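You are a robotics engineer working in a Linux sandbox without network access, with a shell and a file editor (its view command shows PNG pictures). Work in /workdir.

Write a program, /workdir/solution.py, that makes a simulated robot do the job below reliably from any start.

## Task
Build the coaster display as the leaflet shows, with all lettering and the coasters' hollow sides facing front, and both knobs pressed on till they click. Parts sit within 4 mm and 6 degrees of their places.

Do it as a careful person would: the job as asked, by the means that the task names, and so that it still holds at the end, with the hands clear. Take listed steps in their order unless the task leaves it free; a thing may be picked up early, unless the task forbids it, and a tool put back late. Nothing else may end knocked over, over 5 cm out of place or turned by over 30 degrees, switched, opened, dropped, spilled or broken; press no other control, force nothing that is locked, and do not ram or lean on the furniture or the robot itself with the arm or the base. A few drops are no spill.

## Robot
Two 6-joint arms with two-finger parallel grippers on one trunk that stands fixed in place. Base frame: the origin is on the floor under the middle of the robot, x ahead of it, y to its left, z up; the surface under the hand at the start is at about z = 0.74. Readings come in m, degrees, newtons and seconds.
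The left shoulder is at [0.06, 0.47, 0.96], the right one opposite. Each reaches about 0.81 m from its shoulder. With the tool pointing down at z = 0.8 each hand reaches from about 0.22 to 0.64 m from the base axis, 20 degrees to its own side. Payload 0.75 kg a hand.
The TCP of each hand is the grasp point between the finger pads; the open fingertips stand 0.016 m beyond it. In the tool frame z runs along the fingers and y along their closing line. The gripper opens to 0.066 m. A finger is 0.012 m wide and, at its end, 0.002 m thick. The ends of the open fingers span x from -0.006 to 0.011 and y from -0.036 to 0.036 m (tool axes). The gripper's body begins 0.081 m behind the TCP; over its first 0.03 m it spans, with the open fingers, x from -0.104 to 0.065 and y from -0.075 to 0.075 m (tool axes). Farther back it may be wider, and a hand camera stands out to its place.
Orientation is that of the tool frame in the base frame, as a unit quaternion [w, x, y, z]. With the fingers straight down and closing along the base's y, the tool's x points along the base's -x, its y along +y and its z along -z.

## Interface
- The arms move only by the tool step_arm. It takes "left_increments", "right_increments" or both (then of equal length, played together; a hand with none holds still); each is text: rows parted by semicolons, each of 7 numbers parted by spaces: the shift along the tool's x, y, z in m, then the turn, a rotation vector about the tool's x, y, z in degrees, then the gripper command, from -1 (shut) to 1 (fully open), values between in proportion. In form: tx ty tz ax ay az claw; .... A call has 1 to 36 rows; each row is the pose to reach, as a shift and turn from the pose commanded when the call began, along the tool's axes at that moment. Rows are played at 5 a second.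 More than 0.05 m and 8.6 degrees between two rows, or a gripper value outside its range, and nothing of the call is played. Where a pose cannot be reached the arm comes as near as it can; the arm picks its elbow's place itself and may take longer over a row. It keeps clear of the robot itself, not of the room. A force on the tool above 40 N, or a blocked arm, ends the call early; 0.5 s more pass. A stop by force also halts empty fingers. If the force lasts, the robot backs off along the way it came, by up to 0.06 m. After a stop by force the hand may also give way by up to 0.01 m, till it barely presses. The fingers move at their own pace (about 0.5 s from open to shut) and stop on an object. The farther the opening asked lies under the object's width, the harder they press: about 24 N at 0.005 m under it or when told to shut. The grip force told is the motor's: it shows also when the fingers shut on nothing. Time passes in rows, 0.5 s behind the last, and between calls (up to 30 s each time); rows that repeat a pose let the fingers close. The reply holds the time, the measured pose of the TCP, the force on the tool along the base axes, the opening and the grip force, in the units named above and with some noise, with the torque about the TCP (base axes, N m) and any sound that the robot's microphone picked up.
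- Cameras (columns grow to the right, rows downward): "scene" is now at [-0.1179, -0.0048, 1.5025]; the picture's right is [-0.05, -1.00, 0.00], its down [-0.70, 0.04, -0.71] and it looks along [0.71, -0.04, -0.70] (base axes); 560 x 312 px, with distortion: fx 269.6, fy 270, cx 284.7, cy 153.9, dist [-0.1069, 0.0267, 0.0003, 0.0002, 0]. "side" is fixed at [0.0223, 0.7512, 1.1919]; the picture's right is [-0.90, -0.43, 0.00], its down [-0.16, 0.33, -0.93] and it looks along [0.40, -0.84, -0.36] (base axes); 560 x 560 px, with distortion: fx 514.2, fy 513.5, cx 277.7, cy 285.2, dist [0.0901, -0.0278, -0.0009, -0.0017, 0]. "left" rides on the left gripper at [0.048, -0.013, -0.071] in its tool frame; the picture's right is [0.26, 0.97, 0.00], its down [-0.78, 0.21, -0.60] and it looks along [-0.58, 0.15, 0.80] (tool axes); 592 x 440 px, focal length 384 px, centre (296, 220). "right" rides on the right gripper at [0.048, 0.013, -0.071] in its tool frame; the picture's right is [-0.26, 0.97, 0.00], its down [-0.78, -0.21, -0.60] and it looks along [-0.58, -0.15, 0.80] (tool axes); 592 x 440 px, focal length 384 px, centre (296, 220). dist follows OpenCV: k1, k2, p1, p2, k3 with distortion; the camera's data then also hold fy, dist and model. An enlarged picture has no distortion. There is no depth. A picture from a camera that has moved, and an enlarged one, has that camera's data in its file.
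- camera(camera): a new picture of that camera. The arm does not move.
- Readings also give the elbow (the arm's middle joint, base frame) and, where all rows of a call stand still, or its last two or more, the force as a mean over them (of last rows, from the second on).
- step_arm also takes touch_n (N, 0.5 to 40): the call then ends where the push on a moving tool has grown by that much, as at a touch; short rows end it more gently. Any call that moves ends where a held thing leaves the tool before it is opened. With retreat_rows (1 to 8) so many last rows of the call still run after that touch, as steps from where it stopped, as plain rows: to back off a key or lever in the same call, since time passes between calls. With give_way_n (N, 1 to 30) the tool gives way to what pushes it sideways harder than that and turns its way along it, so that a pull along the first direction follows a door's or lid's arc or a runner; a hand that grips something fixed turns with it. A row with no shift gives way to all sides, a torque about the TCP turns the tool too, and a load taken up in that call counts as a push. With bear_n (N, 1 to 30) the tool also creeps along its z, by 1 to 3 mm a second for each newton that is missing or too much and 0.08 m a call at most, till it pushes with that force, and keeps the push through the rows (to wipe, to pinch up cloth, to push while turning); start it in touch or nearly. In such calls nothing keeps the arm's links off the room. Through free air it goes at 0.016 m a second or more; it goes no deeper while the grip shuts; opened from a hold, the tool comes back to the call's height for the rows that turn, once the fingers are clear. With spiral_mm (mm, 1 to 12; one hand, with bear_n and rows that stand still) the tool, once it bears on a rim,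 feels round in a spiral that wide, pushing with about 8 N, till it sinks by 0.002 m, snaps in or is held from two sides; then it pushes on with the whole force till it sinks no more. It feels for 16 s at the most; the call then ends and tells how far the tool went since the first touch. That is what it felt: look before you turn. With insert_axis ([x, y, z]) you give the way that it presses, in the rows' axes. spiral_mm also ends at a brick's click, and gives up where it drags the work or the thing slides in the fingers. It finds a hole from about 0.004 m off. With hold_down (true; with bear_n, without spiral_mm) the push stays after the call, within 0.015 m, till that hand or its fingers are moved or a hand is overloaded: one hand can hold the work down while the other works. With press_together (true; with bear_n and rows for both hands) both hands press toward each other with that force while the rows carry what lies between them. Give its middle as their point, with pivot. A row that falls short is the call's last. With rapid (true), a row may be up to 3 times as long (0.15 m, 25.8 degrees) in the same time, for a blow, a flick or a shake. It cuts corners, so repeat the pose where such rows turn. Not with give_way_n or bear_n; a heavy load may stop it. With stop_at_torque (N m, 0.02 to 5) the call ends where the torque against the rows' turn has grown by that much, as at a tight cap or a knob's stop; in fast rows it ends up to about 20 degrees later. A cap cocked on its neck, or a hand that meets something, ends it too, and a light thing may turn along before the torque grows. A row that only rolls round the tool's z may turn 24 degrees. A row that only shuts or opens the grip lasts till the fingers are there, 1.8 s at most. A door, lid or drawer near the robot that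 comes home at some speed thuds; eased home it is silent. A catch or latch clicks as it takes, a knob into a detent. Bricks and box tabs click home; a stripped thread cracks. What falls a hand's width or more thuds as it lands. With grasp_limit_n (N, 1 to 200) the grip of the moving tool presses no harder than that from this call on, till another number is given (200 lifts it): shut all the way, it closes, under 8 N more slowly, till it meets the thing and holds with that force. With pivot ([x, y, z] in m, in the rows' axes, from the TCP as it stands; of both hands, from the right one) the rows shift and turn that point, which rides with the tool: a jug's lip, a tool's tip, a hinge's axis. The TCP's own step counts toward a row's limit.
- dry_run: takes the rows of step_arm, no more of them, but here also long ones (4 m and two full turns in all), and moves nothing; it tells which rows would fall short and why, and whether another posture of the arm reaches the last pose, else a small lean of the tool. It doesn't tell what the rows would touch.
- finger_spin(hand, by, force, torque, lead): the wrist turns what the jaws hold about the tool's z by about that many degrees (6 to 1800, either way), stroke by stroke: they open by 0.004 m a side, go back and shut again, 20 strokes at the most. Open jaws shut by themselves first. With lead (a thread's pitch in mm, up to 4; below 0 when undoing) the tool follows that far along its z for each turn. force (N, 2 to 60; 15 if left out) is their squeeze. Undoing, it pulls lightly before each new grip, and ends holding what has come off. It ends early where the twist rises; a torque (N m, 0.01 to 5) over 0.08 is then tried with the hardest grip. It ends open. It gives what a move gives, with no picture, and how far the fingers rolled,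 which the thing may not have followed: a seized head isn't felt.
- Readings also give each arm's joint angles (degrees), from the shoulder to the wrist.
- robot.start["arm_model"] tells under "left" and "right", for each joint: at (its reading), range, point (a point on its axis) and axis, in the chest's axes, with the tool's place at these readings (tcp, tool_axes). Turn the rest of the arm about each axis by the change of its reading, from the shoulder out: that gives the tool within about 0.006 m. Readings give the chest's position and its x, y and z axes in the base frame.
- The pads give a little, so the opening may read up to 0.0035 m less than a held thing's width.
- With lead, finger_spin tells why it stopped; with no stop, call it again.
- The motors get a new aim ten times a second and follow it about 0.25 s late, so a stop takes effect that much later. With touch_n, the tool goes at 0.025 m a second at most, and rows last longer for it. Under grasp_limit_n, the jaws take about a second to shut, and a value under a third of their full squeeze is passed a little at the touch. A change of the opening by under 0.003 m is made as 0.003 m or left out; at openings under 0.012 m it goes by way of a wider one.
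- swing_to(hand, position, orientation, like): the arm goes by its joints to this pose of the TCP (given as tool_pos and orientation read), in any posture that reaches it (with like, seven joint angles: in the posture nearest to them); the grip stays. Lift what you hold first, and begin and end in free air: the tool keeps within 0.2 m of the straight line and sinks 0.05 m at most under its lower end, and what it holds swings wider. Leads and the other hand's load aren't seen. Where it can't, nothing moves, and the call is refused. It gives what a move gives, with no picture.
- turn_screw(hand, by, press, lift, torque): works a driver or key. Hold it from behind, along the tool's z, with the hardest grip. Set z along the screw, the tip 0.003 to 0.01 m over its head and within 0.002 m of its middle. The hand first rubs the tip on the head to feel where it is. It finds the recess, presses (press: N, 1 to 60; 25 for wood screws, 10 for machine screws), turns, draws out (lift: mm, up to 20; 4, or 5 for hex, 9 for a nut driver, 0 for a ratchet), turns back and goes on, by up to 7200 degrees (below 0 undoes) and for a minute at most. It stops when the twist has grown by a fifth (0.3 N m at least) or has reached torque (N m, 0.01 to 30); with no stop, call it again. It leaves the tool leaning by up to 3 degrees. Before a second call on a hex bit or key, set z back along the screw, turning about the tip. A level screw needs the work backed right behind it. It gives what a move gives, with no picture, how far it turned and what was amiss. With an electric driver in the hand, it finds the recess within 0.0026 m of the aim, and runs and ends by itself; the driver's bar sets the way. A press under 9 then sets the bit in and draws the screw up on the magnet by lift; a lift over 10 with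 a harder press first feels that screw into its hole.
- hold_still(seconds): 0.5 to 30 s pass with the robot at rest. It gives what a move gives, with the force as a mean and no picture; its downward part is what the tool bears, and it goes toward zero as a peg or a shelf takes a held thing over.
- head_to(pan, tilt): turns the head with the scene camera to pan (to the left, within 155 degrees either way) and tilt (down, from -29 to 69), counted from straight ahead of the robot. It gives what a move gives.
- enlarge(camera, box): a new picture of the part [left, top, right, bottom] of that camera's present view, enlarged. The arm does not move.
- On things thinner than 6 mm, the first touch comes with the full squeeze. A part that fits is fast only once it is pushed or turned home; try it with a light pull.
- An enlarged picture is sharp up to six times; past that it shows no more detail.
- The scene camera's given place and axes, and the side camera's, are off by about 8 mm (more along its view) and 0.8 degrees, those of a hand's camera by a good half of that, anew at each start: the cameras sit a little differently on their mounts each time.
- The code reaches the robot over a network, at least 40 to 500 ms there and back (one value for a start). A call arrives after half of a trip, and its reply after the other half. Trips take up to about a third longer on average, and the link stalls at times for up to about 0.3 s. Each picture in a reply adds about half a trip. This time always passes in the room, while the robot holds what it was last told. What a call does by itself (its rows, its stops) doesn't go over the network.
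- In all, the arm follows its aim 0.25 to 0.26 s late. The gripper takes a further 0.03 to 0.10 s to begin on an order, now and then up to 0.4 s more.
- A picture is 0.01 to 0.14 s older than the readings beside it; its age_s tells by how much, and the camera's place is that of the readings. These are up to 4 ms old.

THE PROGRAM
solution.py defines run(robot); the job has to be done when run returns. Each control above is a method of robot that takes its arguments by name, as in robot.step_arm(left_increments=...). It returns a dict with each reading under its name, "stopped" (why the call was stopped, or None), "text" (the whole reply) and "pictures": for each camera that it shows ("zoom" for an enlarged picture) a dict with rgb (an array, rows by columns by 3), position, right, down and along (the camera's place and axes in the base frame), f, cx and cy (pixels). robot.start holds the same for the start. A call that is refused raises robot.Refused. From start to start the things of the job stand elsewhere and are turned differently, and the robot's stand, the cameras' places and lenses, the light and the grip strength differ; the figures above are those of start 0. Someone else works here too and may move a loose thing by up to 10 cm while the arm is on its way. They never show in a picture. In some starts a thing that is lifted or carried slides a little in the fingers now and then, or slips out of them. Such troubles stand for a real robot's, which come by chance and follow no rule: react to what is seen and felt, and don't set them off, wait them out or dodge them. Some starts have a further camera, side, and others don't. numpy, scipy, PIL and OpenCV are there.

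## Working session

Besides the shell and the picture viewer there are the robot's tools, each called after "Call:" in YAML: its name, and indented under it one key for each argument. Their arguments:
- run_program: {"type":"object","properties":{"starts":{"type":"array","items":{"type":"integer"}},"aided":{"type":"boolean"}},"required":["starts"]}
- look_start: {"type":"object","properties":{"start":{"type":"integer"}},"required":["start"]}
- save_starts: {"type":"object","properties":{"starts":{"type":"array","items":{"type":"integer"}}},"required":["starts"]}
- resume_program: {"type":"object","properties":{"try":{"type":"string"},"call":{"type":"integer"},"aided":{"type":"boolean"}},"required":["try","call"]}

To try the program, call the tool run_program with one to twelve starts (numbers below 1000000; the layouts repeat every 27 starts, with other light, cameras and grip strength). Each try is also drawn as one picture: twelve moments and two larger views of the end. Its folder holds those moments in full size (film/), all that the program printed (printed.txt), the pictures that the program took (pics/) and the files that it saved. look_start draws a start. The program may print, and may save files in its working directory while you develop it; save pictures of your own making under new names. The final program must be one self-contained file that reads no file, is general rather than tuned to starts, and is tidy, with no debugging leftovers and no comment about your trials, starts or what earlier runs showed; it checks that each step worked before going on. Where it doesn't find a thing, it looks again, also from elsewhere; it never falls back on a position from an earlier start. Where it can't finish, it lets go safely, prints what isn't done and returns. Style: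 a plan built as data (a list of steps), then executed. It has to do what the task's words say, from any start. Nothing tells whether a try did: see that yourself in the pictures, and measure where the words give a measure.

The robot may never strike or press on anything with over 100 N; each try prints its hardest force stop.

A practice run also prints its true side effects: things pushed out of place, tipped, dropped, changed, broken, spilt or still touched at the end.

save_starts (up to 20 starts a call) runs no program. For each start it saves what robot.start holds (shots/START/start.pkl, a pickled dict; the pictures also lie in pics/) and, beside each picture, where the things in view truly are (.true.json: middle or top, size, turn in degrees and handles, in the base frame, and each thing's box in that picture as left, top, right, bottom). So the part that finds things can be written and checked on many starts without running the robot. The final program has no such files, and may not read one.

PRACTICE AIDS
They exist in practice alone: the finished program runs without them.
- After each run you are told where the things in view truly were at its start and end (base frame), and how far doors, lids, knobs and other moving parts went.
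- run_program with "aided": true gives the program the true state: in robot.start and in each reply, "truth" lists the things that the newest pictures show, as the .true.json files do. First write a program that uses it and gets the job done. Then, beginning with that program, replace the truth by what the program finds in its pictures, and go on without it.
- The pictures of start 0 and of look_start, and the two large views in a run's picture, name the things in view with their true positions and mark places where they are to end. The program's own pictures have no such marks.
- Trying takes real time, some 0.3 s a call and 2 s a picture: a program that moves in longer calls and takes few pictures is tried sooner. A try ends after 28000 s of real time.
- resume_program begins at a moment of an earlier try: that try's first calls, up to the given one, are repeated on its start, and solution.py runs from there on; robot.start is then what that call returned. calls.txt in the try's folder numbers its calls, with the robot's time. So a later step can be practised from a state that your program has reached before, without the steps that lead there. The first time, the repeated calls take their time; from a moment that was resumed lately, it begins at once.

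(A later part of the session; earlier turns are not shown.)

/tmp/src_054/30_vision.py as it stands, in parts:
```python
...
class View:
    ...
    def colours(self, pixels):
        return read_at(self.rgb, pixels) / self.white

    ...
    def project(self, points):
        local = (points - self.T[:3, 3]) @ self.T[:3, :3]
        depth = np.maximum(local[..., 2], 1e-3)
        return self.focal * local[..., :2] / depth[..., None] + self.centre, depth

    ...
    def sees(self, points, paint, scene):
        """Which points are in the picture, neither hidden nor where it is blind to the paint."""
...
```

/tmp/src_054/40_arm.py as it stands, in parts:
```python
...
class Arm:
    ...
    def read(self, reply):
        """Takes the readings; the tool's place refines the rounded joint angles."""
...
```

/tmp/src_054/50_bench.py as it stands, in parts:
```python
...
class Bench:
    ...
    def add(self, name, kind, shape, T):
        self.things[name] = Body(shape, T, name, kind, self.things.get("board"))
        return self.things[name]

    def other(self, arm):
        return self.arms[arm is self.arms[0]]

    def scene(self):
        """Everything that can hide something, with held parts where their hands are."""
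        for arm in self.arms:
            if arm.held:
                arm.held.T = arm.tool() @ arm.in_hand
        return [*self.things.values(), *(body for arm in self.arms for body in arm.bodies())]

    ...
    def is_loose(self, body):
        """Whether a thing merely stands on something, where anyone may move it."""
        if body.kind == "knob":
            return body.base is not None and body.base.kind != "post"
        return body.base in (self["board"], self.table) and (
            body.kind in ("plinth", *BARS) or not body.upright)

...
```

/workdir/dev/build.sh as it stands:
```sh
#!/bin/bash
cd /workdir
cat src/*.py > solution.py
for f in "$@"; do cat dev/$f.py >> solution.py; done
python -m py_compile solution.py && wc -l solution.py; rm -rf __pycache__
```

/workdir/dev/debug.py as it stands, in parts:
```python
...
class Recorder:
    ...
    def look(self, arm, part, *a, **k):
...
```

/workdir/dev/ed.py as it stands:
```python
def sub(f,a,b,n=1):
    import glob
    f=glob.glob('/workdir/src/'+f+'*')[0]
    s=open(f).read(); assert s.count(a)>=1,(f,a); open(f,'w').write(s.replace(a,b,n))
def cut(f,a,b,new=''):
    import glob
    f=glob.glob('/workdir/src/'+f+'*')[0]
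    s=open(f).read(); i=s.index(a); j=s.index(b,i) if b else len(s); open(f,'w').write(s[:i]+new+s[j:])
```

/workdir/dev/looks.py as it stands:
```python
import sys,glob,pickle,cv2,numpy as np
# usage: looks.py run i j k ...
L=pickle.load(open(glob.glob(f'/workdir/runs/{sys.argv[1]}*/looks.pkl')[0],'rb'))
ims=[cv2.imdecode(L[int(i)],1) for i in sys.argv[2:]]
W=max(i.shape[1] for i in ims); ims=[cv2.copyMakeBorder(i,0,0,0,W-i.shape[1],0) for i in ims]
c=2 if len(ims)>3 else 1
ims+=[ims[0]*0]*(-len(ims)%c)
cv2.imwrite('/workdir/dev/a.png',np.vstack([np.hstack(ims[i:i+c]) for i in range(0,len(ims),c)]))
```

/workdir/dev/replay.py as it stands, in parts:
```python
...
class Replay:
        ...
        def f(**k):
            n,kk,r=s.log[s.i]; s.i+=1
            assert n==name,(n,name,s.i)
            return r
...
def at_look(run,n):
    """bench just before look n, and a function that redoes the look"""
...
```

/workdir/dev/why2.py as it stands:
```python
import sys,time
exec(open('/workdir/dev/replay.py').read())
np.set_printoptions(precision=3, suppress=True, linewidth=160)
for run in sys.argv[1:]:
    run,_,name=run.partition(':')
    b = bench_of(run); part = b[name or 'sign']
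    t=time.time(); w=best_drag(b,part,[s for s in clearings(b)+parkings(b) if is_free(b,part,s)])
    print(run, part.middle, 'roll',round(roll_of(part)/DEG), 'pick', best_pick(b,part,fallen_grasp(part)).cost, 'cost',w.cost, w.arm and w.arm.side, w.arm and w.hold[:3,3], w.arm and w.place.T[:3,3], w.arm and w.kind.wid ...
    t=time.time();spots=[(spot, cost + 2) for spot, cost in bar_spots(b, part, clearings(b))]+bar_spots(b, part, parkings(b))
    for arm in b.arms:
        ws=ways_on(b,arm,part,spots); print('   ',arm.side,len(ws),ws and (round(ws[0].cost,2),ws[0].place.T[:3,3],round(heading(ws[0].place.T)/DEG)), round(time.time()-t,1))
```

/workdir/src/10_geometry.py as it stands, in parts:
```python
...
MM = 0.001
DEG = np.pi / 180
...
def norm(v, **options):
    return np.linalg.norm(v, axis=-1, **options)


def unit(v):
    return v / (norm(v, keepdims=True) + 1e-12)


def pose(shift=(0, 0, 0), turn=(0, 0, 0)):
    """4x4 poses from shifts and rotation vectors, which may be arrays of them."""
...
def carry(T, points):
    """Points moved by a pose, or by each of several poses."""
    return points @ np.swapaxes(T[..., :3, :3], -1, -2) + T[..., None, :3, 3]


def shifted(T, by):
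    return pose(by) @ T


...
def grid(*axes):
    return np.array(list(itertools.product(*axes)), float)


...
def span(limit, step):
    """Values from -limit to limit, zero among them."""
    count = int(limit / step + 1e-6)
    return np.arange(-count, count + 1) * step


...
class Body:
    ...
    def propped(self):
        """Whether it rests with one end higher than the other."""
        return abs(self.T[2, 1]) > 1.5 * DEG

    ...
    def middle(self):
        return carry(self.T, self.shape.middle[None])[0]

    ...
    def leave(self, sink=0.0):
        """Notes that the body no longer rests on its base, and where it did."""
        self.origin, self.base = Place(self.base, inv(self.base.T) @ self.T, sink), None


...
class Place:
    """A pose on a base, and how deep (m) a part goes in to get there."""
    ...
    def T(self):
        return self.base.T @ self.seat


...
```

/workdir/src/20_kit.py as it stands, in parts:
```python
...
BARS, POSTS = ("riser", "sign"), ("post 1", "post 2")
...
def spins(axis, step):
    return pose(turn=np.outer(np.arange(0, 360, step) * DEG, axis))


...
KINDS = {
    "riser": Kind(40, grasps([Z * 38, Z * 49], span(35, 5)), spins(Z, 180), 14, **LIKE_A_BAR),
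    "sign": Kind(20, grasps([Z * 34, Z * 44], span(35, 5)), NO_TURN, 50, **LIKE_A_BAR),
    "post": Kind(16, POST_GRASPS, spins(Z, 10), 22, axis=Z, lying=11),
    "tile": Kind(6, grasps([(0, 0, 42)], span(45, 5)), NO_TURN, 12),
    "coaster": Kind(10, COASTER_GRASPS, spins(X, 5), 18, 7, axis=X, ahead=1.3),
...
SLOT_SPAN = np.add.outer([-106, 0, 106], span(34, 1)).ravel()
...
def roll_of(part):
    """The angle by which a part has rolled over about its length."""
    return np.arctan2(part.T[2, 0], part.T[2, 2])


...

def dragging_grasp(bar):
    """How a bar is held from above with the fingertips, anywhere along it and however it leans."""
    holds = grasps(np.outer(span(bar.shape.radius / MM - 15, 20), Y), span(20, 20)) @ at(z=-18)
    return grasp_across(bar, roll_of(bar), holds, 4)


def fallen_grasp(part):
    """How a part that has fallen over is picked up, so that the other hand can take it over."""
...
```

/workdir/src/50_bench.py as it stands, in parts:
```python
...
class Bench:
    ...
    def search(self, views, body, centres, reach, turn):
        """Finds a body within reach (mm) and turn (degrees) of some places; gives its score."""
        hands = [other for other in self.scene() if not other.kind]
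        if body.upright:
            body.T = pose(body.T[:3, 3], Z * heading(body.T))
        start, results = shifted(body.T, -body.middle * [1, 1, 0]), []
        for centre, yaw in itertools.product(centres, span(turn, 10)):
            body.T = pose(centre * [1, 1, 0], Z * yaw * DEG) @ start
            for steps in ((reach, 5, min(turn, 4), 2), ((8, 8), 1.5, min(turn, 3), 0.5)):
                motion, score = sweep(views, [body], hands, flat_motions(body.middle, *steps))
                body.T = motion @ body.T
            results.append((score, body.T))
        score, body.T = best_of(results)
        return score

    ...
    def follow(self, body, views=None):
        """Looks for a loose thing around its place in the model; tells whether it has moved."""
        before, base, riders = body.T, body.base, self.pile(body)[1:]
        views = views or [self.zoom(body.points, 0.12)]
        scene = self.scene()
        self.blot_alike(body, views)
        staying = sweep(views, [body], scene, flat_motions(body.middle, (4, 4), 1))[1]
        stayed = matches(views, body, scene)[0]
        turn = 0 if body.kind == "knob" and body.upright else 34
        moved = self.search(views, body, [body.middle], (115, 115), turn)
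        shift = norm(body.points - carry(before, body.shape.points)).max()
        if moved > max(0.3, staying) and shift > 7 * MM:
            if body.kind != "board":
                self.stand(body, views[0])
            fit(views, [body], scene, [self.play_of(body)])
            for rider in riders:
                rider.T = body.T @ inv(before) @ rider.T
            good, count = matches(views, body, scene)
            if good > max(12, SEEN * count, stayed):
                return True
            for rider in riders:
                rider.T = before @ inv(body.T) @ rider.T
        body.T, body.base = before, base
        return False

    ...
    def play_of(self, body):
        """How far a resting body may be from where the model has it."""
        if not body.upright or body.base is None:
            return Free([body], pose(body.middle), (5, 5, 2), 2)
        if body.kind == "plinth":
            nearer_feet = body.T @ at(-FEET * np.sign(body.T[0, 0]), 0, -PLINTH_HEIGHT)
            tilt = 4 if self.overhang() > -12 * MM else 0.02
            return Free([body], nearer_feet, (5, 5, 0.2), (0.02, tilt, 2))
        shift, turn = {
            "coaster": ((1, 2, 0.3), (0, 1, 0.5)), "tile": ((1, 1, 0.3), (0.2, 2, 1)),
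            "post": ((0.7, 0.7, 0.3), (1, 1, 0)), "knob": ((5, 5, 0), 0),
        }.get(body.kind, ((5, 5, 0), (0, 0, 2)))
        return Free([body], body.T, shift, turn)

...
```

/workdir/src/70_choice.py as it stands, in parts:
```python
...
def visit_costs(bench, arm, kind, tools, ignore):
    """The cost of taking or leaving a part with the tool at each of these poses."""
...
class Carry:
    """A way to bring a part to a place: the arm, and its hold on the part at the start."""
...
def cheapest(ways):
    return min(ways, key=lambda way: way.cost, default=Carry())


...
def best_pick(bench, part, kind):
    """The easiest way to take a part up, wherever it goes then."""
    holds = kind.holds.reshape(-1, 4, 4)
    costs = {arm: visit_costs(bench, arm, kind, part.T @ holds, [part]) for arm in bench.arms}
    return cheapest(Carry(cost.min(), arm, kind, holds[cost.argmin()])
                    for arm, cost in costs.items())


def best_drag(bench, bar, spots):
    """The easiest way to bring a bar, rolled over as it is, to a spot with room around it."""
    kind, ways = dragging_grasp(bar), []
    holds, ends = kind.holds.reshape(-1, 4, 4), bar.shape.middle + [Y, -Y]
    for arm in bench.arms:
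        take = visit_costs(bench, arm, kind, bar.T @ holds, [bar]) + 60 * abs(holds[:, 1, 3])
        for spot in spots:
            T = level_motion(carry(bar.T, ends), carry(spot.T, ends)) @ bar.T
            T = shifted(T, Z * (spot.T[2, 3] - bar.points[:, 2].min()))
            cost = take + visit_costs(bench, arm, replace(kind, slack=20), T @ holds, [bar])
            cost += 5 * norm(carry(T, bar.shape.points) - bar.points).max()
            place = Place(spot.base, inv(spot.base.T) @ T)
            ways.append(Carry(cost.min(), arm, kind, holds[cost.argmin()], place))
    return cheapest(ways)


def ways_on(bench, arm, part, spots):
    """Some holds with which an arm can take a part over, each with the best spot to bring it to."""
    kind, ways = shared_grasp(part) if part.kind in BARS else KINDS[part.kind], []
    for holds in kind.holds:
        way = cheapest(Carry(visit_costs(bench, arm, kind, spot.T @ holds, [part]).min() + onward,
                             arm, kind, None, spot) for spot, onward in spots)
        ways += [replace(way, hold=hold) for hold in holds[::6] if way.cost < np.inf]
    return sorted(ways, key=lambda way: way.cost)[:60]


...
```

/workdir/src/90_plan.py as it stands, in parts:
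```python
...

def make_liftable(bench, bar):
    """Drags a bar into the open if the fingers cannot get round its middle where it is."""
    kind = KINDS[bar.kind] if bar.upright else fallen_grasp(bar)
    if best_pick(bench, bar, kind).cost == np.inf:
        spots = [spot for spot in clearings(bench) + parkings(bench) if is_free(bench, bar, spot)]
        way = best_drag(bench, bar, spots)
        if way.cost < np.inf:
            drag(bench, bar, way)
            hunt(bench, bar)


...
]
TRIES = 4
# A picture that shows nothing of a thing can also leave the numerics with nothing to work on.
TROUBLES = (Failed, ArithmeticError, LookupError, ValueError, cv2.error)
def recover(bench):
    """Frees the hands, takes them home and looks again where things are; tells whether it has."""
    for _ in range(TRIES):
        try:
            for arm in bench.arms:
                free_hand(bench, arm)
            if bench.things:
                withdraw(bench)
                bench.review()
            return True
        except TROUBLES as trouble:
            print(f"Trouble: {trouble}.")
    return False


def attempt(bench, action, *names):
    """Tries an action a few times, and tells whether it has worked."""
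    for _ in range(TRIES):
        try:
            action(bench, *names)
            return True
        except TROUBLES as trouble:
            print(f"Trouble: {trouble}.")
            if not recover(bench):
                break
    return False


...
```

```bash
cd /workdir && python - <<'EOF'
exec(open('dev/ed.py').read())
sub('10', '''        """Whether it rests with one end higher than the other."""
        return abs(self.T[2, 1]) > 1.5 * DEG''', '''        """Whether it is a bar with one end higher than the other."""
        return self.kind in BARS and abs(self.T[2, 1]) > 1.5 * DEG''')
sub('50', '''        if body.upright:
            body.T = pose(body.T[:3, 3]''', '''        if body.upright and not body.propped:
            body.T = pose(body.T[:3, 3]''')
sub('50', '''            if body.kind != "board":
                self.stand''', '''            if body.kind != "board" and not body.propped:
                self.stand''')
sub('50', 'if not body.upright or body.base is None:', 'if not body.upright or body.propped or body.base is None:')
sub('20', '''def dragging_grasp(bar):''', '''def dragging_grasp(bar, slack):''')
sub('20', 'roll_of(bar), holds, 4)', 'roll_of(bar), holds, slack)')
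cut('70', 'def best_drag(bench, bar, spots):', 'def ways_on(bench', '''def best_drag(bench, bar, spots):
    """The easiest way to bring a bar, rolled over as it is, to a spot with room around it."""
    rolled, ways = pose(turn=-Y * roll_of(bar)), []
    rolled = shifted(rolled, -rolled[:3, :3] @ bar.shape.middle * [1, 1, 0])
    rolled = shifted(rolled, -Z * carry(rolled, bar.shape.points)[:, 2].min())
    for arm, slack in itertools.product(bench.arms, (10, 4)):
        kind = dragging_grasp(bar, slack)
        holds = kind.holds.reshape(-1, 4, 4)
        take = visit_costs(bench, arm, kind, bar.T @ holds, [bar])
        take += 60 * abs(holds[:, 1, 3]) - slack / 3
        for place in (Place(spot.base, spot.seat @ rolled) for spot in spots):
            cost = take + visit_costs(bench, arm, replace(kind, slack=20), place.T @ holds, [bar])
            cost += 5 * norm(carry(place.T, bar.shape.points) - bar.points).max()
            ways.append(Carry(cost.min(), arm, kind, holds[cost.argmin()], place))
    return cheapest(ways)


''')
cut('90', 'def make_liftable(bench, bar):', '        spots = [spot for spot in clearings', '''def make_liftable(bench, bar):
    """Drags a bar into the open if it leans, or if the fingers cannot get round its middle."""
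    leans = abs(bar.T[2, [0, 2]]).max() < np.cos(10 * DEG)
    kind = KINDS[bar.kind] if bar.upright else fallen_grasp(bar)
    if leans or best_pick(bench, bar, kind).cost == np.inf:
''')
cut('90', 'def attempt(bench, action, *names):', '        except TROUBLES as trouble:\n            print(f"Trouble: {trouble}.")\n            if not', '''def attempt(bench, action, *names):
    """Tries an action a few times, and tells whether it has worked.

    After every second failure, a loose part counts as lost, so that it is sought afresh.
    """
    for failures in range(TRIES):
        if failures and failures % 2 == 0 and names and bench.is_loose(bench[names[0]]):
            bench[names[0]].leave()
        try:
            action(bench, *names)
            return True
''')
sub('90', 'TRIES = 4', 'TRIES = 6')
EOF
python dev/why2.py 054_start403 054_start407 052_start91 055_start407 055_start410:sign 055_start411:riser 2>&1 | grep -v "^   "; dev/build.sh debug t3 t9
```

```text
054_start403 [0.379 0.201 0.768] roll 53 pick inf cost -2.253228832362319 left [0.014 0.    0.031] [0.369 0.001 0.757] 43.02104604931367 1.5
054_start407 [0.398 0.26  0.772] roll 49 pick inf cost -0.5349103089172924 left [0.014 0.02  0.032] [ 0.344 -0.     0.756] 42.22593907708361 1.6
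052_start91 [0.498 0.091 0.76 ] roll -90 pick inf cost 3.458766689807481 left [-0.018  0.1    0.02 ] [ 0.404 -0.036  0.759] 40.11754805015676 1.3
055_start407 [ 0.414 -0.16   0.817] roll -35 pick 0.7581797322758823 cost -2.0486073583388196 right [-0.01   0.     0.035] [ 0.337 -0.     0.754] 38.46234522426008 1.6
055_start410 [0.243 0.03  0.769] roll 0 pick 1.8123645826369836 cost 1.3650175984604933 right [-0.     0.046  0.037] [0.284 0.002 0.749] 20.000000000347615 1.6
055_start411 [ 0.387 -0.049  0.772] roll 0 pick 0.06779133444327373 cost -2.004161371934434 left [-0.     0.006  0.039] [0.399 0.076 0.749] 40.00000000000414 0.9
2595 solution.py
```

```bash
cd /workdir && python - <<'EOF'
exec(open('dev/ed.py').read())
cut('70', '    rolled = shifted(rolled, -rolled[:3, :3]', '    for arm, slack in', '''    corners = carry(rolled, bar.shape.points)
    rolled = shifted(rolled, -X * corners[:, 0].mean() - Z * corners[:, 2].min())
''')
EOF
python dev/why2.py 054_start403 | head -1; dev/build.sh debug t3 t9
```

```text
054_start403 [0.379 0.201 0.768] roll 53 pick inf cost -2.253228832362319 left [0.014 0.    0.031] [0.369 0.001 0.757] 43.02104604931367 1.6
2595 solution.py
```

Call:
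run_program:
  starts: [407,410,411,413,414,415]
  aided: true

```text
start 407: the program ran to its end; ended at 713 s after 416 calls; force stops 0; side effects: none; picture: runs/056_start407/film.png
truly, at the start (base frame, m): terrazzo display plinth middle [0.501, 0.001, 0.777], turned -89.0 degrees; slotted oak riser middle [0.376, -0.001, 0.771], turned -89.0 degrees; purple display coaster middle [0.394, -0.321, 0.8], turned -89.0 degrees; blue display coaster middle [0.556, -0.302, 0.8], turned -89.0 degrees; green display coaster middle [0.286, -0.323, 0.8], turned -89.0 degrees; yellow display coaster middle [0.448, -0.304, 0.8], turned -89.0 degrees; orange display coaster middle [0.34, -0.306, 0.8], turned -89.0 degrees; red display coaster middle [0.502, -0.319, 0.8], turned -89.0 degrees; sign post middle [0.525, 0.342, 0.852], turned -89.0 degrees; sign post middle [0.526, 0.272, 0.852], turned -89.0 degrees; header sign middle [0.296, -0.002, 0.769], turned -89.0 degrees; black price tile middle [0.346, 0.303, 0.774], turned -89.0 degrees; white price tile middle [0.286, 0.302, 0.774], turned -89.0 degrees; post knob middle [0.435, 0.34, 0.762], turned -89.0 degrees; post knob middle [0.418, 0.241, 0.762], turned -166.0 degrees; coaster display work board middle [0.416, 0.0, 0.753], turned -89.0 degrees
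truly, at the end (base frame, m): terrazzo display plinth middle [0.373, 0.0, 0.777], turned -89.0 degrees; slotted oak riser middle [0.41, 0.0, 0.813], turned -89.0 degrees; purple display coaster middle [0.393, -0.321, 0.8], turned -89.0 degrees; blue display coaster middle [0.555, -0.302, 0.8], turned -89.0 degrees; green display coaster middle [0.285, -0.323, 0.8], turned -89.0 degrees; yellow display coaster middle [0.447, -0.304, 0.8], turned -89.0 degrees; orange display coaster middle [0.339, -0.306, 0.8], turned -89.0 degrees; red display coaster middle [0.501, -0.319, 0.8], turned -89.0 degrees; sign post middle [0.524, 0.342, 0.852], turned -89.0 degrees; sign post middle [0.525, 0.272, 0.852], turned -89.0 degrees; header sign middle [0.418, 0.443, 0.76], turned -179.0 degrees; black price tile middle [0.345, 0.304, 0.774], turned -89.0 degrees; white price tile middle [0.285, 0.302, 0.774], turned -89.0 degrees; post knob middle [0.434, 0.34, 0.762], turned -89.0 degrees; post knob middle [0.416, 0.255, 0.762], turned -156.0 degrees; coaster display work board middle [0.415, 0.0, 0.753], turned -89.0 degrees
Trouble: TEST riser 8. 94 | Trouble: TEST sign 13. 183 | Trouble: TEST riser 4. 341 | BUILT

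start 410: the program ran to its end; ended at 1194 s after 704 calls; force stops 0; side effects: none; picture: runs/056_start410/film.png
truly, at the start (base frame, m): terrazzo display plinth middle [0.492, -0.001, 0.777], turned -90.0 degrees; slotted oak riser middle [0.367, -0.001, 0.771], turned -90.0 degrees; purple display coaster middle [0.381, -0.321, 0.8], turned -90.0 degrees; blue display coaster middle [0.543, -0.305, 0.8], turned -90.0 degrees; green display coaster middle [0.273, -0.322, 0.8], turned -90.0 degrees; yellow display coaster middle [0.435, -0.305, 0.8], turned -90.0 degrees; orange display coaster middle [0.327, -0.306, 0.8], turned -90.0 degrees; red display coaster middle [0.489, -0.321, 0.8], turned -90.0 degrees; sign post middle [0.521, 0.339, 0.852], turned -90.0 degrees; sign post middle [0.521, 0.269, 0.852], turned -90.0 degrees; header sign middle [0.277, 0.026, 0.769], turned 103.0 degrees; black price tile middle [0.341, 0.304, 0.774], turned -90.0 degrees; white price tile middle [0.281, 0.303, 0.774], turned -90.0 degrees; post knob middle [0.438, 0.358, 0.762], turned -23.0 degrees; post knob middle [0.431, 0.269, 0.762], turned -90.0 degrees; coaster display work board middle [0.407, -0.001, 0.753], turned -90.0 degrees
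truly, at the end (base frame, m): terrazzo display plinth middle [0.369, -0.002, 0.777], turned -91.0 degrees; slotted oak riser middle [0.401, -0.568, 0.763], turned -1.0 degrees; purple display coaster middle [0.381, -0.321, 0.8], turned -90.0 degrees; blue display coaster middle [0.547, -0.305, 0.8], turned -89.0 degrees; green display coaster middle [0.273, -0.322, 0.8], turned -90.0 degrees; yellow display coaster middle [0.435, -0.305, 0.8], turned -90.0 degrees; orange display coaster middle [0.327, -0.306, 0.8], turned -90.0 degrees; red display coaster middle [0.489, -0.327, 0.8], turned -90.0 degrees; sign post middle [0.52, 0.339, 0.852], turned -90.0 degrees; sign post middle [0.521, 0.269, 0.852], turned -90.0 degrees; header sign middle [0.417, -0.447, 0.76], turned 0.0 degrees; black price tile middle [0.341, 0.303, 0.774], turned -90.0 degrees; white price tile middle [0.281, 0.303, 0.774], turned -90.0 degrees; post knob middle [0.437, 0.358, 0.762], turned -23.0 degrees; post knob middle [0.431, 0.269, 0.762], turned -90.0 degrees
Trouble: TEST riser 14. 94 | Trouble: a move ended early: stopped in row 5 (right hand): the held thing left the tool;  | Trouble: TEST sign 7. 305 | Trouble: TEST riser 1. 462 | Trouble: the riser is not where it was. 604 | Trouble: no hand can move the riser. 634 | Trouble: no hand can move the riser. 649 | Trouble: no hand can move the riser. 675 | Trouble: no hand can move the riser. 690 | UNDONE mount ('riser',)

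start 411: the program ran to its end; ended at 2963 s after 1519 calls; force stops 0; side effects: none; picture: runs/056_start411/film.png
truly, at the start (base frame, m): terrazzo display plinth middle [0.539, 0.085, 0.777], turned -91.0 degrees; slotted oak riser middle [0.414, 0.088, 0.771], turned -91.0 degrees; purple display coaster middle [0.42, -0.232, 0.8], turned -91.0 degrees; blue display coaster middle [0.582, -0.22, 0.8], turned -91.0 degrees; green display coaster middle [0.312, -0.23, 0.8], turned -91.0 degrees; yellow display coaster middle [0.474, -0.217, 0.8], turned -91.0 degrees; orange display coaster middle [0.366, -0.215, 0.8], turned -91.0 degrees; red display coaster middle [0.528, -0.235, 0.8], turned -91.0 degrees; sign post middle [0.575, 0.425, 0.852], turned -91.0 degrees; sign post middle [0.574, 0.355, 0.852], turned -91.0 degrees; header sign middle [0.347, 0.134, 0.769], turned 92.0 degrees; black price tile middle [0.395, 0.393, 0.774], turned -91.0 degrees; white price tile middle [0.335, 0.395, 0.774], turned -91.0 degrees; post knob middle [0.485, 0.426, 0.762], turned -91.0 degrees; post knob middle [0.498, 0.317, 0.762], turned 67.0 degrees; coaster display work board middle [0.454, 0.087, 0.753], turned -91.0 degrees
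truly, at the end (base frame, m): terrazzo display plinth middle [0.362, 0.063, 0.777], turned -93.0 degrees; slotted oak riser middle [0.378, -0.513, 0.763], turned -9.0 degrees; purple display coaster middle [0.42, -0.231, 0.8], turned -91.0 degrees; blue display coaster middle [0.582, -0.219, 0.8], turned -91.0 degrees; green display coaster middle [0.312, -0.229, 0.8], turned -91.0 degrees; yellow display coaster middle [0.474, -0.216, 0.8], turned -91.0 degrees; orange display coaster middle [0.366, -0.214, 0.8], turned -91.0 degrees; red display coaster middle [0.528, -0.234, 0.8], turned -91.0 degrees; sign post middle [0.575, 0.426, 0.852], turned -91.0 degrees; sign post middle [0.574, 0.356, 0.852], turned -91.0 degrees; header sign middle [0.471, 0.531, 0.76], turned 179.0 degrees; black price tile middle [0.395, 0.395, 0.774], turned -91.0 degrees; white price tile middle [0.335, 0.396, 0.774], turned -91.0 degrees; post knob middle [0.485, 0.428, 0.762], turned -91.0 degrees; post knob middle [0.498, 0.318, 0.762], turned 67.0 degrees
Trouble: TEST riser 12. 92 | Trouble: TEST sign 6. 218 | Trouble: TEST riser 13. 384 | Trouble: the riser does not go in. 583 | Trouble: the riser does not go in. 810 | Trouble: the riser does not go in. 1029 | Trouble: the riser does not go in. 1264 | Trouble: the riser does not go in. 1476 | UNDONE mount ('riser',)

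start 413: the program ran to its end; ended at 885 s after 496 calls; force stops 0; side effects: none; picture: runs/056_start413/film.png
truly, at the start (base frame, m): terrazzo display plinth middle [0.553, -0.011, 0.777], turned -91.0 degrees; slotted oak riser middle [0.393, 0.047, 0.771], turned -91.0 degrees; purple display coaster middle [0.433, -0.328, 0.8], turned -91.0 degrees; blue display coaster middle [0.595, -0.316, 0.8], turned -91.0 degrees; green display coaster middle [0.325, -0.325, 0.8], turned -91.0 degrees; yellow display coaster middle [0.487, -0.313, 0.8], turned -91.0 degrees; orange display coaster middle [0.379, -0.311, 0.8], turned -91.0 degrees; red display coaster middle [0.541, -0.331, 0.8], turned -91.0 degrees; sign post middle [0.591, 0.328, 0.852], turned -91.0 degrees; sign post middle [0.59, 0.258, 0.852], turned -91.0 degrees; header sign middle [0.348, -0.006, 0.769], turned -91.0 degrees; black price tile middle [0.411, 0.298, 0.774], turned -91.0 degrees; white price tile middle [0.351, 0.299, 0.774], turned -91.0 degrees; post knob middle [0.521, 0.375, 0.762], turned 97.0 degrees; post knob middle [0.516, 0.258, 0.762], turned -80.0 degrees; coaster display work board middle [0.468, -0.009, 0.753], turned -91.0 degrees
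truly, at the end (base frame, m): terrazzo display plinth middle [0.377, -0.006, 0.777], turned -90.0 degrees; slotted oak riser middle [0.414, -0.007, 0.813], turned 90.0 degrees; purple display coaster middle [0.432, -0.328, 0.8], turned -91.0 degrees; blue display coaster middle [0.594, -0.316, 0.8], turned -91.0 degrees; green display coaster middle [0.324, -0.325, 0.8], turned -91.0 degrees; yellow display coaster middle [0.486, -0.313, 0.8], turned -91.0 degrees; orange display coaster middle [0.379, -0.311, 0.8], turned -91.0 degrees; red display coaster middle [0.54, -0.331, 0.8], turned -91.0 degrees; sign post middle [0.59, 0.328, 0.852], turned -91.0 degrees; sign post middle [0.589, 0.258, 0.852], turned -91.0 degrees; header sign middle [0.491, 0.496, 0.76], turned 179.0 degrees; black price tile middle [0.409, 0.298, 0.774], turned -91.0 degrees; white price tile middle [0.349, 0.299, 0.774], turned -91.0 degrees; post knob middle [0.52, 0.375, 0.762], turned 97.0 degrees; post knob middle [0.515, 0.258, 0.762], turned -80.0 degrees; coaster display work board middle [0.467, -0.009, 0.753], turned -91.0 degrees
Trouble: TEST riser 14. 93 | Trouble: the sign has been moved. 178 | Trouble: the right hand did not close on the sign. 212 | Trouble: TEST riser 1. 419 | BUILT

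start 414: the program ran to its end; ended at 916 s after 475 calls; force stops 0; side effects: none; picture: runs/056_start414/film.png
truly, at the start (base frame, m): terrazzo display plinth middle [0.496, -0.055, 0.777], turned -91.0 degrees; slotted oak riser middle [0.366, -0.035, 0.771], turned 82.0 degrees; purple display coaster middle [0.379, -0.373, 0.8], turned -91.0 degrees; blue display coaster middle [0.541, -0.359, 0.8], turned -91.0 degrees; green display coaster middle [0.271, -0.371, 0.8], turned -91.0 degrees; yellow display coaster middle [0.433, -0.358, 0.8], turned -91.0 degrees; orange display coaster middle [0.325, -0.356, 0.8], turned -91.0 degrees; red display coaster middle [0.487, -0.374, 0.8], turned -91.0 degrees; sign post middle [0.532, 0.285, 0.852], turned -91.0 degrees; sign post middle [0.531, 0.215, 0.852], turned -91.0 degrees; header sign middle [0.291, -0.051, 0.769], turned -91.0 degrees; black price tile middle [0.352, 0.253, 0.774], turned -91.0 degrees; white price tile middle [0.292, 0.254, 0.774], turned -91.0 degrees; post knob middle [0.442, 0.286, 0.762], turned -91.0 degrees; post knob middle [0.441, 0.216, 0.762], turned -91.0 degrees; coaster display work board middle [0.411, -0.053, 0.753], turned -91.0 degrees
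truly, at the end (base frame, m): terrazzo display plinth middle [0.367, -0.029, 0.777], turned -81.0 degrees; slotted oak riser middle [0.404, -0.024, 0.813], turned 99.0 degrees; purple display coaster middle [0.377, -0.372, 0.8], turned -91.0 degrees; blue display coaster middle [0.54, -0.359, 0.8], turned -91.0 degrees; green display coaster middle [0.269, -0.37, 0.8], turned -91.0 degrees; yellow display coaster middle [0.432, -0.357, 0.8], turned -91.0 degrees; orange display coaster middle [0.324, -0.355, 0.8], turned -91.0 degrees; red display coaster middle [0.485, -0.374, 0.8], turned -91.0 degrees; sign post middle [0.531, 0.286, 0.852], turned -91.0 degrees; sign post middle [0.53, 0.216, 0.852], turned -91.0 degrees; header sign middle [0.429, 0.391, 0.76], turned 179.0 degrees; black price tile middle [0.35, 0.254, 0.774], turned -91.0 degrees; white price tile middle [0.29, 0.255, 0.774], turned -91.0 degrees; post knob middle [0.441, 0.287, 0.762], turned -91.0 degrees; post knob middle [0.44, 0.217, 0.762], turned -91.0 degrees; coaster display work board middle [0.41, -0.052, 0.753], turned -91.0 degrees
Trouble: TEST riser 1. 94 | Trouble: TEST sign 6. 186 | Trouble: TEST riser 6. 400 | BUILT

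start 415: the program ran to its end; ended at 957 s after 482 calls; force stops 0; side effects: none; picture: runs/056_start415/film.png
truly, at the start (base frame, m): terrazzo display plinth middle [0.577, -0.033, 0.777], turned -90.0 degrees; slotted oak riser middle [0.452, -0.033, 0.771], turned -90.0 degrees; purple display coaster middle [0.464, -0.353, 0.8], turned -90.0 degrees; blue display coaster middle [0.626, -0.338, 0.8], turned -90.0 degrees; green display coaster middle [0.356, -0.353, 0.8], turned -90.0 degrees; yellow display coaster middle [0.518, -0.337, 0.8], turned -90.0 degrees; orange display coaster middle [0.41, -0.337, 0.8], turned -90.0 degrees; red display coaster middle [0.572, -0.353, 0.8], turned -90.0 degrees; sign post middle [0.608, 0.306, 0.852], turned -90.0 degrees; sign post middle [0.608, 0.236, 0.852], turned -90.0 degrees; header sign middle [0.369, -0.009, 0.769], turned -81.0 degrees; black price tile middle [0.428, 0.272, 0.774], turned -90.0 degrees; white price tile middle [0.368, 0.272, 0.774], turned -90.0 degrees; post knob middle [0.531, 0.351, 0.762], turned 21.0 degrees; post knob middle [0.515, 0.249, 0.762], turned 14.0 degrees; coaster display work board middle [0.492, -0.033, 0.753], turned -90.0 degrees
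truly, at the end (base frame, m): terrazzo display plinth middle [0.4, -0.013, 0.777], turned -88.0 degrees; slotted oak riser middle [0.437, -0.012, 0.813], turned 92.0 degrees; purple display coaster middle [0.463, -0.353, 0.8], turned -90.0 degrees; blue display coaster middle [0.625, -0.337, 0.8], turned -90.0 degrees; green display coaster middle [0.355, -0.353, 0.8], turned -90.0 degrees; yellow display coaster middle [0.517, -0.337, 0.8], turned -90.0 degrees; orange display coaster middle [0.409, -0.337, 0.8], turned -90.0 degrees; red display coaster middle [0.571, -0.353, 0.8], turned -90.0 degrees; sign post middle [0.607, 0.307, 0.852], turned -90.0 degrees; sign post middle [0.607, 0.237, 0.852], turned -90.0 degrees; header sign middle [0.501, -0.479, 0.76], turned 0.0 degrees; black price tile middle [0.427, 0.272, 0.774], turned -90.0 degrees; white price tile middle [0.367, 0.272, 0.774], turned -90.0 degrees; post knob middle [0.53, 0.351, 0.762], turned 21.0 degrees; post knob middle [0.514, 0.249, 0.762], turned 14.0 degrees; coaster display work board middle [0.491, -0.033, 0.753], turned -90.0 degrees
Trouble: the riser is not where it was. 76 | Trouble: TEST riser 13. 116 | Trouble: TEST sign 1. 241 | Trouble: TEST riser 10. 406 | BUILT
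```

```bash
cd /workdir && grep -v "creep\|push" runs/056_start411/log.txt | cut -c1-120 | awk '/TEST riser 13/{f=1} f' | head -40; echo ======; grep -v "creep\|push" runs/056_start410/log.txt | cut -c1-120 | awk '/TEST riser 1\./{f=1} f' | head -40; grep -h "> drag" runs/056*/log.txt
```

```text
Trouble: TEST riser 13. 384
 > hunt riser t=783 call 401
 > take riser right 0.1 t=829 call 413
   look 23 riser 1.00 part [-0.54 -0.04 -0.    0.    0.   -0.2 ] arm [-0.57  0.01  0.69]
   look 24 riser 1.00 part [0.05 0.08 0.31 0.32 0.02 0.05] arm [-0.52  0.19  0.3 ]
 > put riser on plinth t=863 call 431
   look 25 riser 0.97 part [ 0.3  -0.31 -0.09 -0.2   0.33 -0.29] arm [-0.6   0.53 -0.45]
   look 26 riser 0.98 part [ 0.63  0.08 -0.93  0.17  0.06 -0.14] arm [-0.64  0.08 -1.06]
   look 27 riser 0.99 part [0.77 1.12 0.71 1.85 0.04 0.05] arm [-0.97  0.13 -0.15]
   look 28 riser 0.97 part [ 0.97 -0.14  0.05 -1.33  0.18 -0.37] arm [-0.94 -0.5   0.69]
   look 29 riser 0.99 part [ 0.82 -0.5   0.11  0.    0.08 -0.08] arm [-0.86  0.42  0.01]
   look 30 riser 0.97 part [0.98 0.78 0.74 1.61 0.02 0.02] arm [-1.12  0.23  0.  ]
   look 31 riser 0.97 part [ 0.97 -0.2  -0.48 -1.16  0.22 -0.27] arm [-0.97 -0.35  0.1 ]
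   look 32 riser 0.96 part [ 0.76 -0.25  0.1   0.02  0.07 -0.08] arm [-0.77  0.28  0.08]
   look 33 riser 0.99 part [0.58 0.69 0.72 1.46 0.08 0.06] arm [-0.59  0.4   0.54]
   look 34 riser 0.95 part [ 1.24 -0.9   1.02 -1.37 -0.01 -0.2 ] arm [-1.68  0.27  0.13]
   look 35 riser 0.95 part [ 0.67  0.2  -0.65 -0.09  0.13  0.07] arm [-0.26 -0.08  0.38]
   look 36 riser 0.98 part [0.29 0.64 0.69 1.26 0.16 0.09] arm [-0.45  0.11  0.56]
   look 37 riser 0.96 part [ 1.22 -0.51  0.52 -0.35  0.13 -0.31] arm [-1.39  0.01  0.21]
   look 38 riser 0.96 part [ 0.85  0.08  0.14  0.06  0.07 -0.02] arm [-0.84 -0.03  0.19]
   look 39 riser 0.98 part [0.45 1.22 1.06 1.89 0.05 0.  ] arm [-0.65 -0.13  0.15]
   look 40 riser 0.97 part [ 0.85 -0.12 -0.46 -1.24  0.09 -0.38] arm [-0.76 -0.54  0.18]
   look 41 riser 0.96 part [ 0.88  0.44 -0.17  0.12  0.07 -0.11] arm [-0.97 -0.03 -0.43]
   look 42 riser 0.97 part [0.25 0.08 0.64 1.06 0.08 0.14] arm [-0.22  0.41  0.75]
Trouble: the riser does not go in. 583
 > put riser on  t=1167 call 586
   look 43 riser 1.00 part [-0.   -1.97 -0.4  -0.63  0.05  0.01] arm [-1.33  0.25 -0.14]
   look 44 riser 0.99 part [ 0.27 -0.27 -0.2   0.09  0.05 -0.01] arm [-0.66 -0.26  0.6 ]
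   look 45 riser 0.99 part [ 0.18  0.19  0.36  0.65  0.12 -0.05] arm [-0.63 -0.11  0.28]
 > let_go riser off [-1.92 -0.8  -0.78] t=1191 call 602
   look 46 riser 1.00 part [ 0.61 -2.47 -0.    0.    0.   -0.11] arm [-0.7   0.01  0.75]
 > hunt riser t=1211 call 625
 > take riser right 0.1 t=1255 call 637
   look 47 riser 1.00 part [ 0.65 -0.34 -0.    0.    0.   -0.14] arm [-0.01 -0.06  0.47]
   look 48 riser 1.00 part [ 0.06 -0.21  0.68  0.44  0.01  0.11] arm [-0.72  0.24  0.44]
 > put riser on plinth t=1286 call 655
   look 49 riser 0.98 part [ 0.64 -0.66  0.65 -0.3   0.19 -0.3 ] arm [-0.82  0.64  0.37]
   look 50 riser 0.96 part [ 0.74  0.21 -0.01  0.04  0.11 -0.03] arm [-0.87  0.07 -0.3 ]
   look 51 riser 0.98 part [0.37 0.75 0.81 1.86 0.03 0.24] arm [-0.68  0.36 -0.16]
   look 52 riser 0.97 part [ 0.83 -0.15 -0.44 -1.05  0.24 -0.38] arm [-0.72 -0.42  0.37]
======
Trouble: TEST riser 1. 462
 > hunt riser t=814 call 479
 > drag riser left -3.1 [17.48  0.   26.78] t=854 call 491
   look 25 riser 1.00 part [-0.23  0.28  0.47 -0.04 -0.1   0.17] arm [-0.23 -0.52 -0.31]
 > hunt riser t=896 call 517
 > take riser left 0.1 t=924 call 528
   look 26 riser 1.00 part [-0.45  0.22  0.55  0.01 -0.62  0.16] arm [ 0.51 -0.81  0.39]
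   look 27 riser 0.93 part [-0.1  -0.1  -0.51  0.07 -0.2   0.36] arm [ 0.55 -0.1   0.09]
   look 28 riser 1.00 part [-0.84  0.39 -0.11 -0.07  0.17 -0.13] arm [ 0.39 -0.53 -0.58]
   look 29 riser 0.98 part [ 0.23 -0.23  1.66  0.   -0.73  0.  ] arm [-0.58  0.1  -0.12]
   look 30 riser 1.00 part [-0.27 -0.47 -0.03 -0.07  0.25 -0.18] arm [-0.94  0.04 -0.05]
 > put riser on  t=994 call 567
   look 31 riser 0.99 part [ 0.83 -2.   -0.13  0.38 -0.17 -0.03] arm [-1.2  -0.75  0.16]
   look 32 riser 0.85 part [ 0.38 -1.26  0.17 -0.05  0.19 -0.07] arm [-1.25 -0.63  0.62]
   look 33 riser 0.79 part [ 0.31 -0.94  0.1   0.29 -0.07  0.03] arm [-1.06 -0.34  0.2 ]
 > let_go riser off [ 0.07 -0.51 -0.62] t=1018 call 584
   look 34 riser 0.90 part [-0.09 -0.53 -0.    0.    0.   -0.05] arm [-1.09 -0.03 -0.34]
 > hunt riser t=1023 call 589
 > take riser right 0.0 t=1053 call 601
   follow riser [ 59.41 -17.31   0.     0.     0.    -0.83]
Trouble: the riser is not where it was. 604
 > hunt riser t=1074 call 622
 > take riser None inf t=1110 call 634
Trouble: no hand can move the riser. 634
 > take riser None inf t=1120 call 649
Trouble: no hand can move the riser. 649
 > hunt riser t=1130 call 663
 > take riser None inf t=1166 call 675
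Trouble: no hand can move the riser. 675
 > take riser None inf t=1176 call 690
Trouble: no hand can move the riser. 690
UNDONE mount ('riser',)
 cpu 201.37269905
 > drag riser right -1.4 [ 8.87  0.   38.16] t=229 call 123
 > drag riser right -1.4 [16.78  0.   29.01] t=313 call 170
 > drag riser left -3.1 [17.48  0.   26.78] t=854 call 491
```

```bash
cd /workdir && python dev/looks.py 056_start411 22 23 26 27 && grep -v "creep\|push" runs/056_start411/log.txt | cut -c1-120 | grep -B12 "TEST riser 13" | head -14
```

```text
   look 15 sign 1.00 part [-0.12 -0.07 -0.53  0.11  0.12 -0.16] arm [ 0.18  0.01 -0.25]
   look 16 sign 1.00 part [ 0.18  0.48 -0.22  0.09  0.01 -0.06] arm [ 0.27 -0.24 -0.07]
   look 17 sign 1.00 part [ 0.2   0.57 -0.04  0.22  0.04 -0.01] arm [ 0.51 -0.24 -0.08]
 > let_go sign off [ 0.07  0.26 -0.2 ] t=604 call 282
   look 18 sign 1.00 part [-0.01  0.01 -0.   -0.    0.   -0.1 ] arm [ 0.29 -0.6  -0.16]
 > slide_plinth [-185.46  -28.61    0.19] False t=611 call 289
   look 19 plinth 0.93 part [-0.23  0.08 -0.   -0.    0.    0.08] arm [ 0.08  0.18 -1.11]
   look 20 plinth 0.95 part [-0.04  0.02  0.04  0.   -0.   -0.11] arm [0.24 0.2  0.62]
 > take riser right 0.1 t=726 call 364
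   look 21 riser 1.00 part [ 0.17 -0.22 -0.    0.    0.   -0.01] arm [-0.39  0.19  0.43]
   look 22 riser 1.00 part [ 0.51  0.52 -0.16  0.39  0.02  0.09] arm [-0.44  0.13  0.15]
 > put riser on plinth t=764 call 382
Trouble: TEST riser 13. 384
```

View /workdir/dev/a.png

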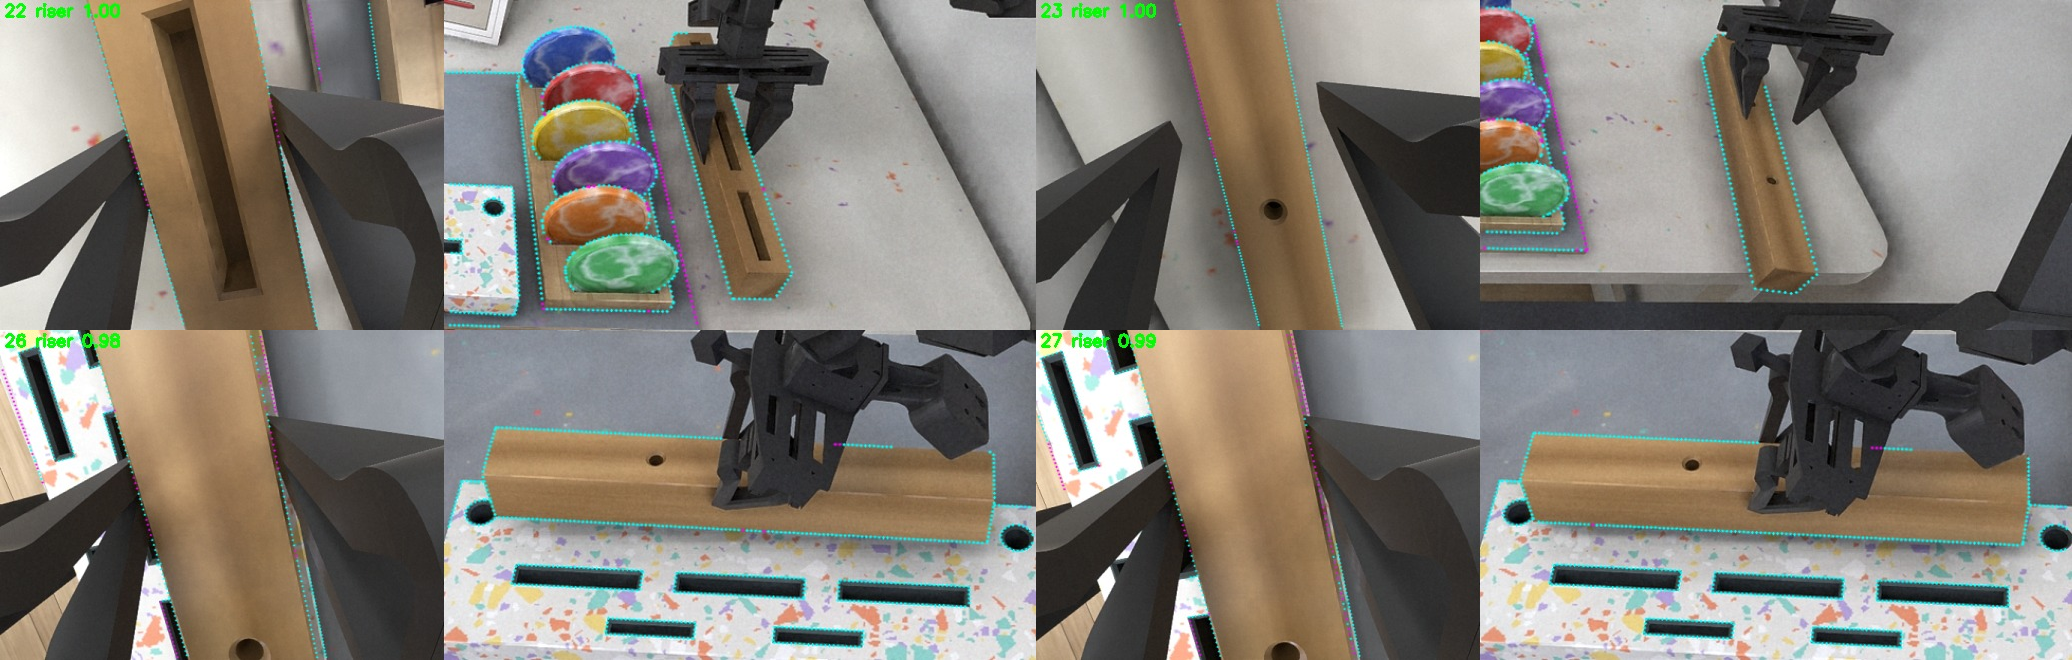

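```bash
cd /workdir && cat dev/finds.py | head -40; ls dev/finds | head -50 | tr '\n' ' '
```

```text
exec(open('/workdir/dev/replay.py').read())
def load_find(f):
    d=pickle.load(open(f,'rb'))
    class R: start=pickle.load(open('/workdir/shots/2/start.pkl','rb'))
    b=Bench(Machine(R)); restore(b,d['state']); b.table.name=''
    part=b[d['name']]; part.origin,part.target=[p and Place(b.things.get(p[0],b.table),p[1],p[2]) for p in d['places']]
    views=[View(v,v['T'],v['white'],101 if v['rgb'].shape[0]==440 else 31) for v in d['views']]; arm=b.arms[int(d['point'][1]<0)]
    for v,q in zip(views,d['qs']):
        for finger in arm.bodies(q)[:2*int(v.size[1]==440)]: v.blot(part.shape.paint[0],finger.points)
    return b,part,views,d
def near(v,part,b):
    im=overlay(v,[part],b.scene(),2); c,dep=v.project(part.middle); r=max(40,1.6*part.shape.radius*v.focal/max(dep,.1))*2
    return cv2.warpAffine(im,np.array([[150/r,0,150-c[0]*2*150/r],[0,150/r,150-c[1]*2*150/r]]),(300,300),flags=cv2.INTER_AREA)
if __name__=='__main__':
  ims=[]
  for f in sorted(sum((glob.glob('/workdir/dev/finds/*%s*.pkl'%a) for a in sys.argv[1:]),[])):
    b,part,views,d=load_find(f); t0=time.time(); print(f.split('/')[-1])
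    ok=round(float(b.find(part,views,d["point"])),2)
    print('  =>',ok,part.middle,'tilt %.0f'%np.degrees(np.arccos(min(1,part.T[2,2]))),{(*t['centre'],t['yaw'],t['tilt']) for t in d['truth'] if key_of(part) in t['name']},'%.0f s'%(time.time()-t0))
    ims+=[near(v,part,b) for v in views]+[np.zeros((300,300,3),'u1')]*(5-len(views))
  sheet('/workdir/dev/a.png',ims,5)
028_start107_01.pkl 028_start107_02.pkl 028_start107_03.pkl 028_start107_04.pkl 028_start107_05.pkl 028_start83_01.pkl 028_start83_02.pkl 028_start83_03.pkl 028_start83_04.pkl 029_start110_01.pkl 029_start110_02.pkl 029_start110_03.pkl 029_start122_01.pkl 029_start134_01.pkl 029_start134_02.pkl 029_start134_03.pkl 029_start134_04.pkl 029_start134_05.pkl 029_start134_06.pkl 029_start143_01.pkl 029_start143_02.pkl 029_start143_03.pkl 029_start143_04.pkl 029_start83_01.pkl 030_start110_01.pkl 030_start110_02.pkl 030_start110_03.pkl 030_start110_04.pkl 030_start111_01.pkl 030_start111_02.pkl 030_start111_03.pkl 030_start111_04.pkl 030_start122_01.pkl 030_start122_02.pkl 030_start150_01.pkl 030_start150_02.pkl 030_start150_03.pkl 030_start150_04.pkl 030_start150_05.pkl 030_start161_01.pkl 030_start161_02.pkl 030_start161_03.pkl 030_start83_01.pkl 030_start83_02.pkl 030_start83_03.pkl 031_start110_01.pkl 031_start110_02.pkl 031_start110_03.pkl 031_start110_04.pkl 031_start110_05.pkl 
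```

```bash
cd /workdir && cat > dev/ratio.py <<'EOF'
exec(open('/workdir/dev/replay.py').read())
from multiprocessing import Pool
OLD=(grid((-15,-13,13,15),SLOT_SPAN,[45]),grid(span(4,2),SLOT_SPAN,[45]))
BR=np.add.outer([-53,53],span(7,1)).ravel()
NEW=(grid(span(4,2),np.r_[BR,152:158,-157:-151],[45]),OLD[1])
def one(job):
    run,ns=job; out=[]
    for n in ns:
        try: b,arm,part,a,k=at_look(run,n)
        except Exception as e: continue
        if part.name!='riser': continue
        b.look(arm,part,*a,**k)
        for v in b.last_views:
            row=[]
            for roll in range(4):
                T=part.T@pose(part.shape.middle)@spins(Y,90)[roll]@pose(-part.shape.middle)
                facing=T[:3,2]@unit(v.T[:3,3]-part.middle)
                if facing<0.2: continue
                r=[]
                for faces in (OLD,NEW):
                    fs=[carry(T,f*MM) for f in faces]
                    seen=[f[v.sees(f,'wood',[x for x in b.scene() if x is not part])] for f in fs]
                    share=min(len(s)/len(f) for s,f in zip(seen,fs))
                    r.append(np.nan if share<.15 else np.divide(*(v.colours(v.project(s)[0][None]).mean() for s in seen)))
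                out.append((run,n,v.size[1]==440,roll,facing,*r))
    return out
jobs=[(glob.os.path.basename(d),range(0,3)) for d in sorted(glob.glob('/workdir/runs/05[3456]*'))]+[('056_start411',range(23,30))]
with Pool(8) as p: R=sum(p.map(one,jobs),[])
import collections
G=collections.defaultdict(list)
for run,n,hand,roll,facing,o,w in R:
    kind='side' if roll else 'under' if run=='056_start411' and n>=23 else 'slots'
    G[kind,hand].append((o,w))
for k,v in sorted(G.items()):
    v=np.array(v); print(k,len(v),'old',np.nanpercentile(v[:,0],[0,5,50,95,100]),'new',np.nanpercentile(v[:,1],[0,5,50,95,100]),np.isnan(v).sum(0))
EOF
python dev/ratio.py 2>&1 | tail
```

```text
('side', np.False_) 71 old [0.94 0.96 1.04 1.16 1.52] new [0.79 0.93 1.   1.07 1.13] [0 0]
('side', np.True_) 7 old [0.97 0.97 1.03 1.13 1.13] new [0.96 0.97 0.99 1.11 1.13] [0 0]
('slots', np.False_) 62 old [1.22 2.06 2.42 3.12 3.55] new [1.17 1.86 2.27 3.12 3.38] [0 0]
('slots', np.True_) 60 old [1.97 2.29 2.83 3.36 3.81] new [1.82 1.96 2.77 3.54 3.9 ] [0 0]
('under', np.False_) 7 old [1.12 1.12 1.12 1.16 1.17] new [0.81 0.81 0.83 0.91 0.94] [0 0]
('under', np.True_) 7 old [1.01 1.01 1.01 1.06 1.07] new [0.47 0.47 0.48 0.52 0.54] [0 0]
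```

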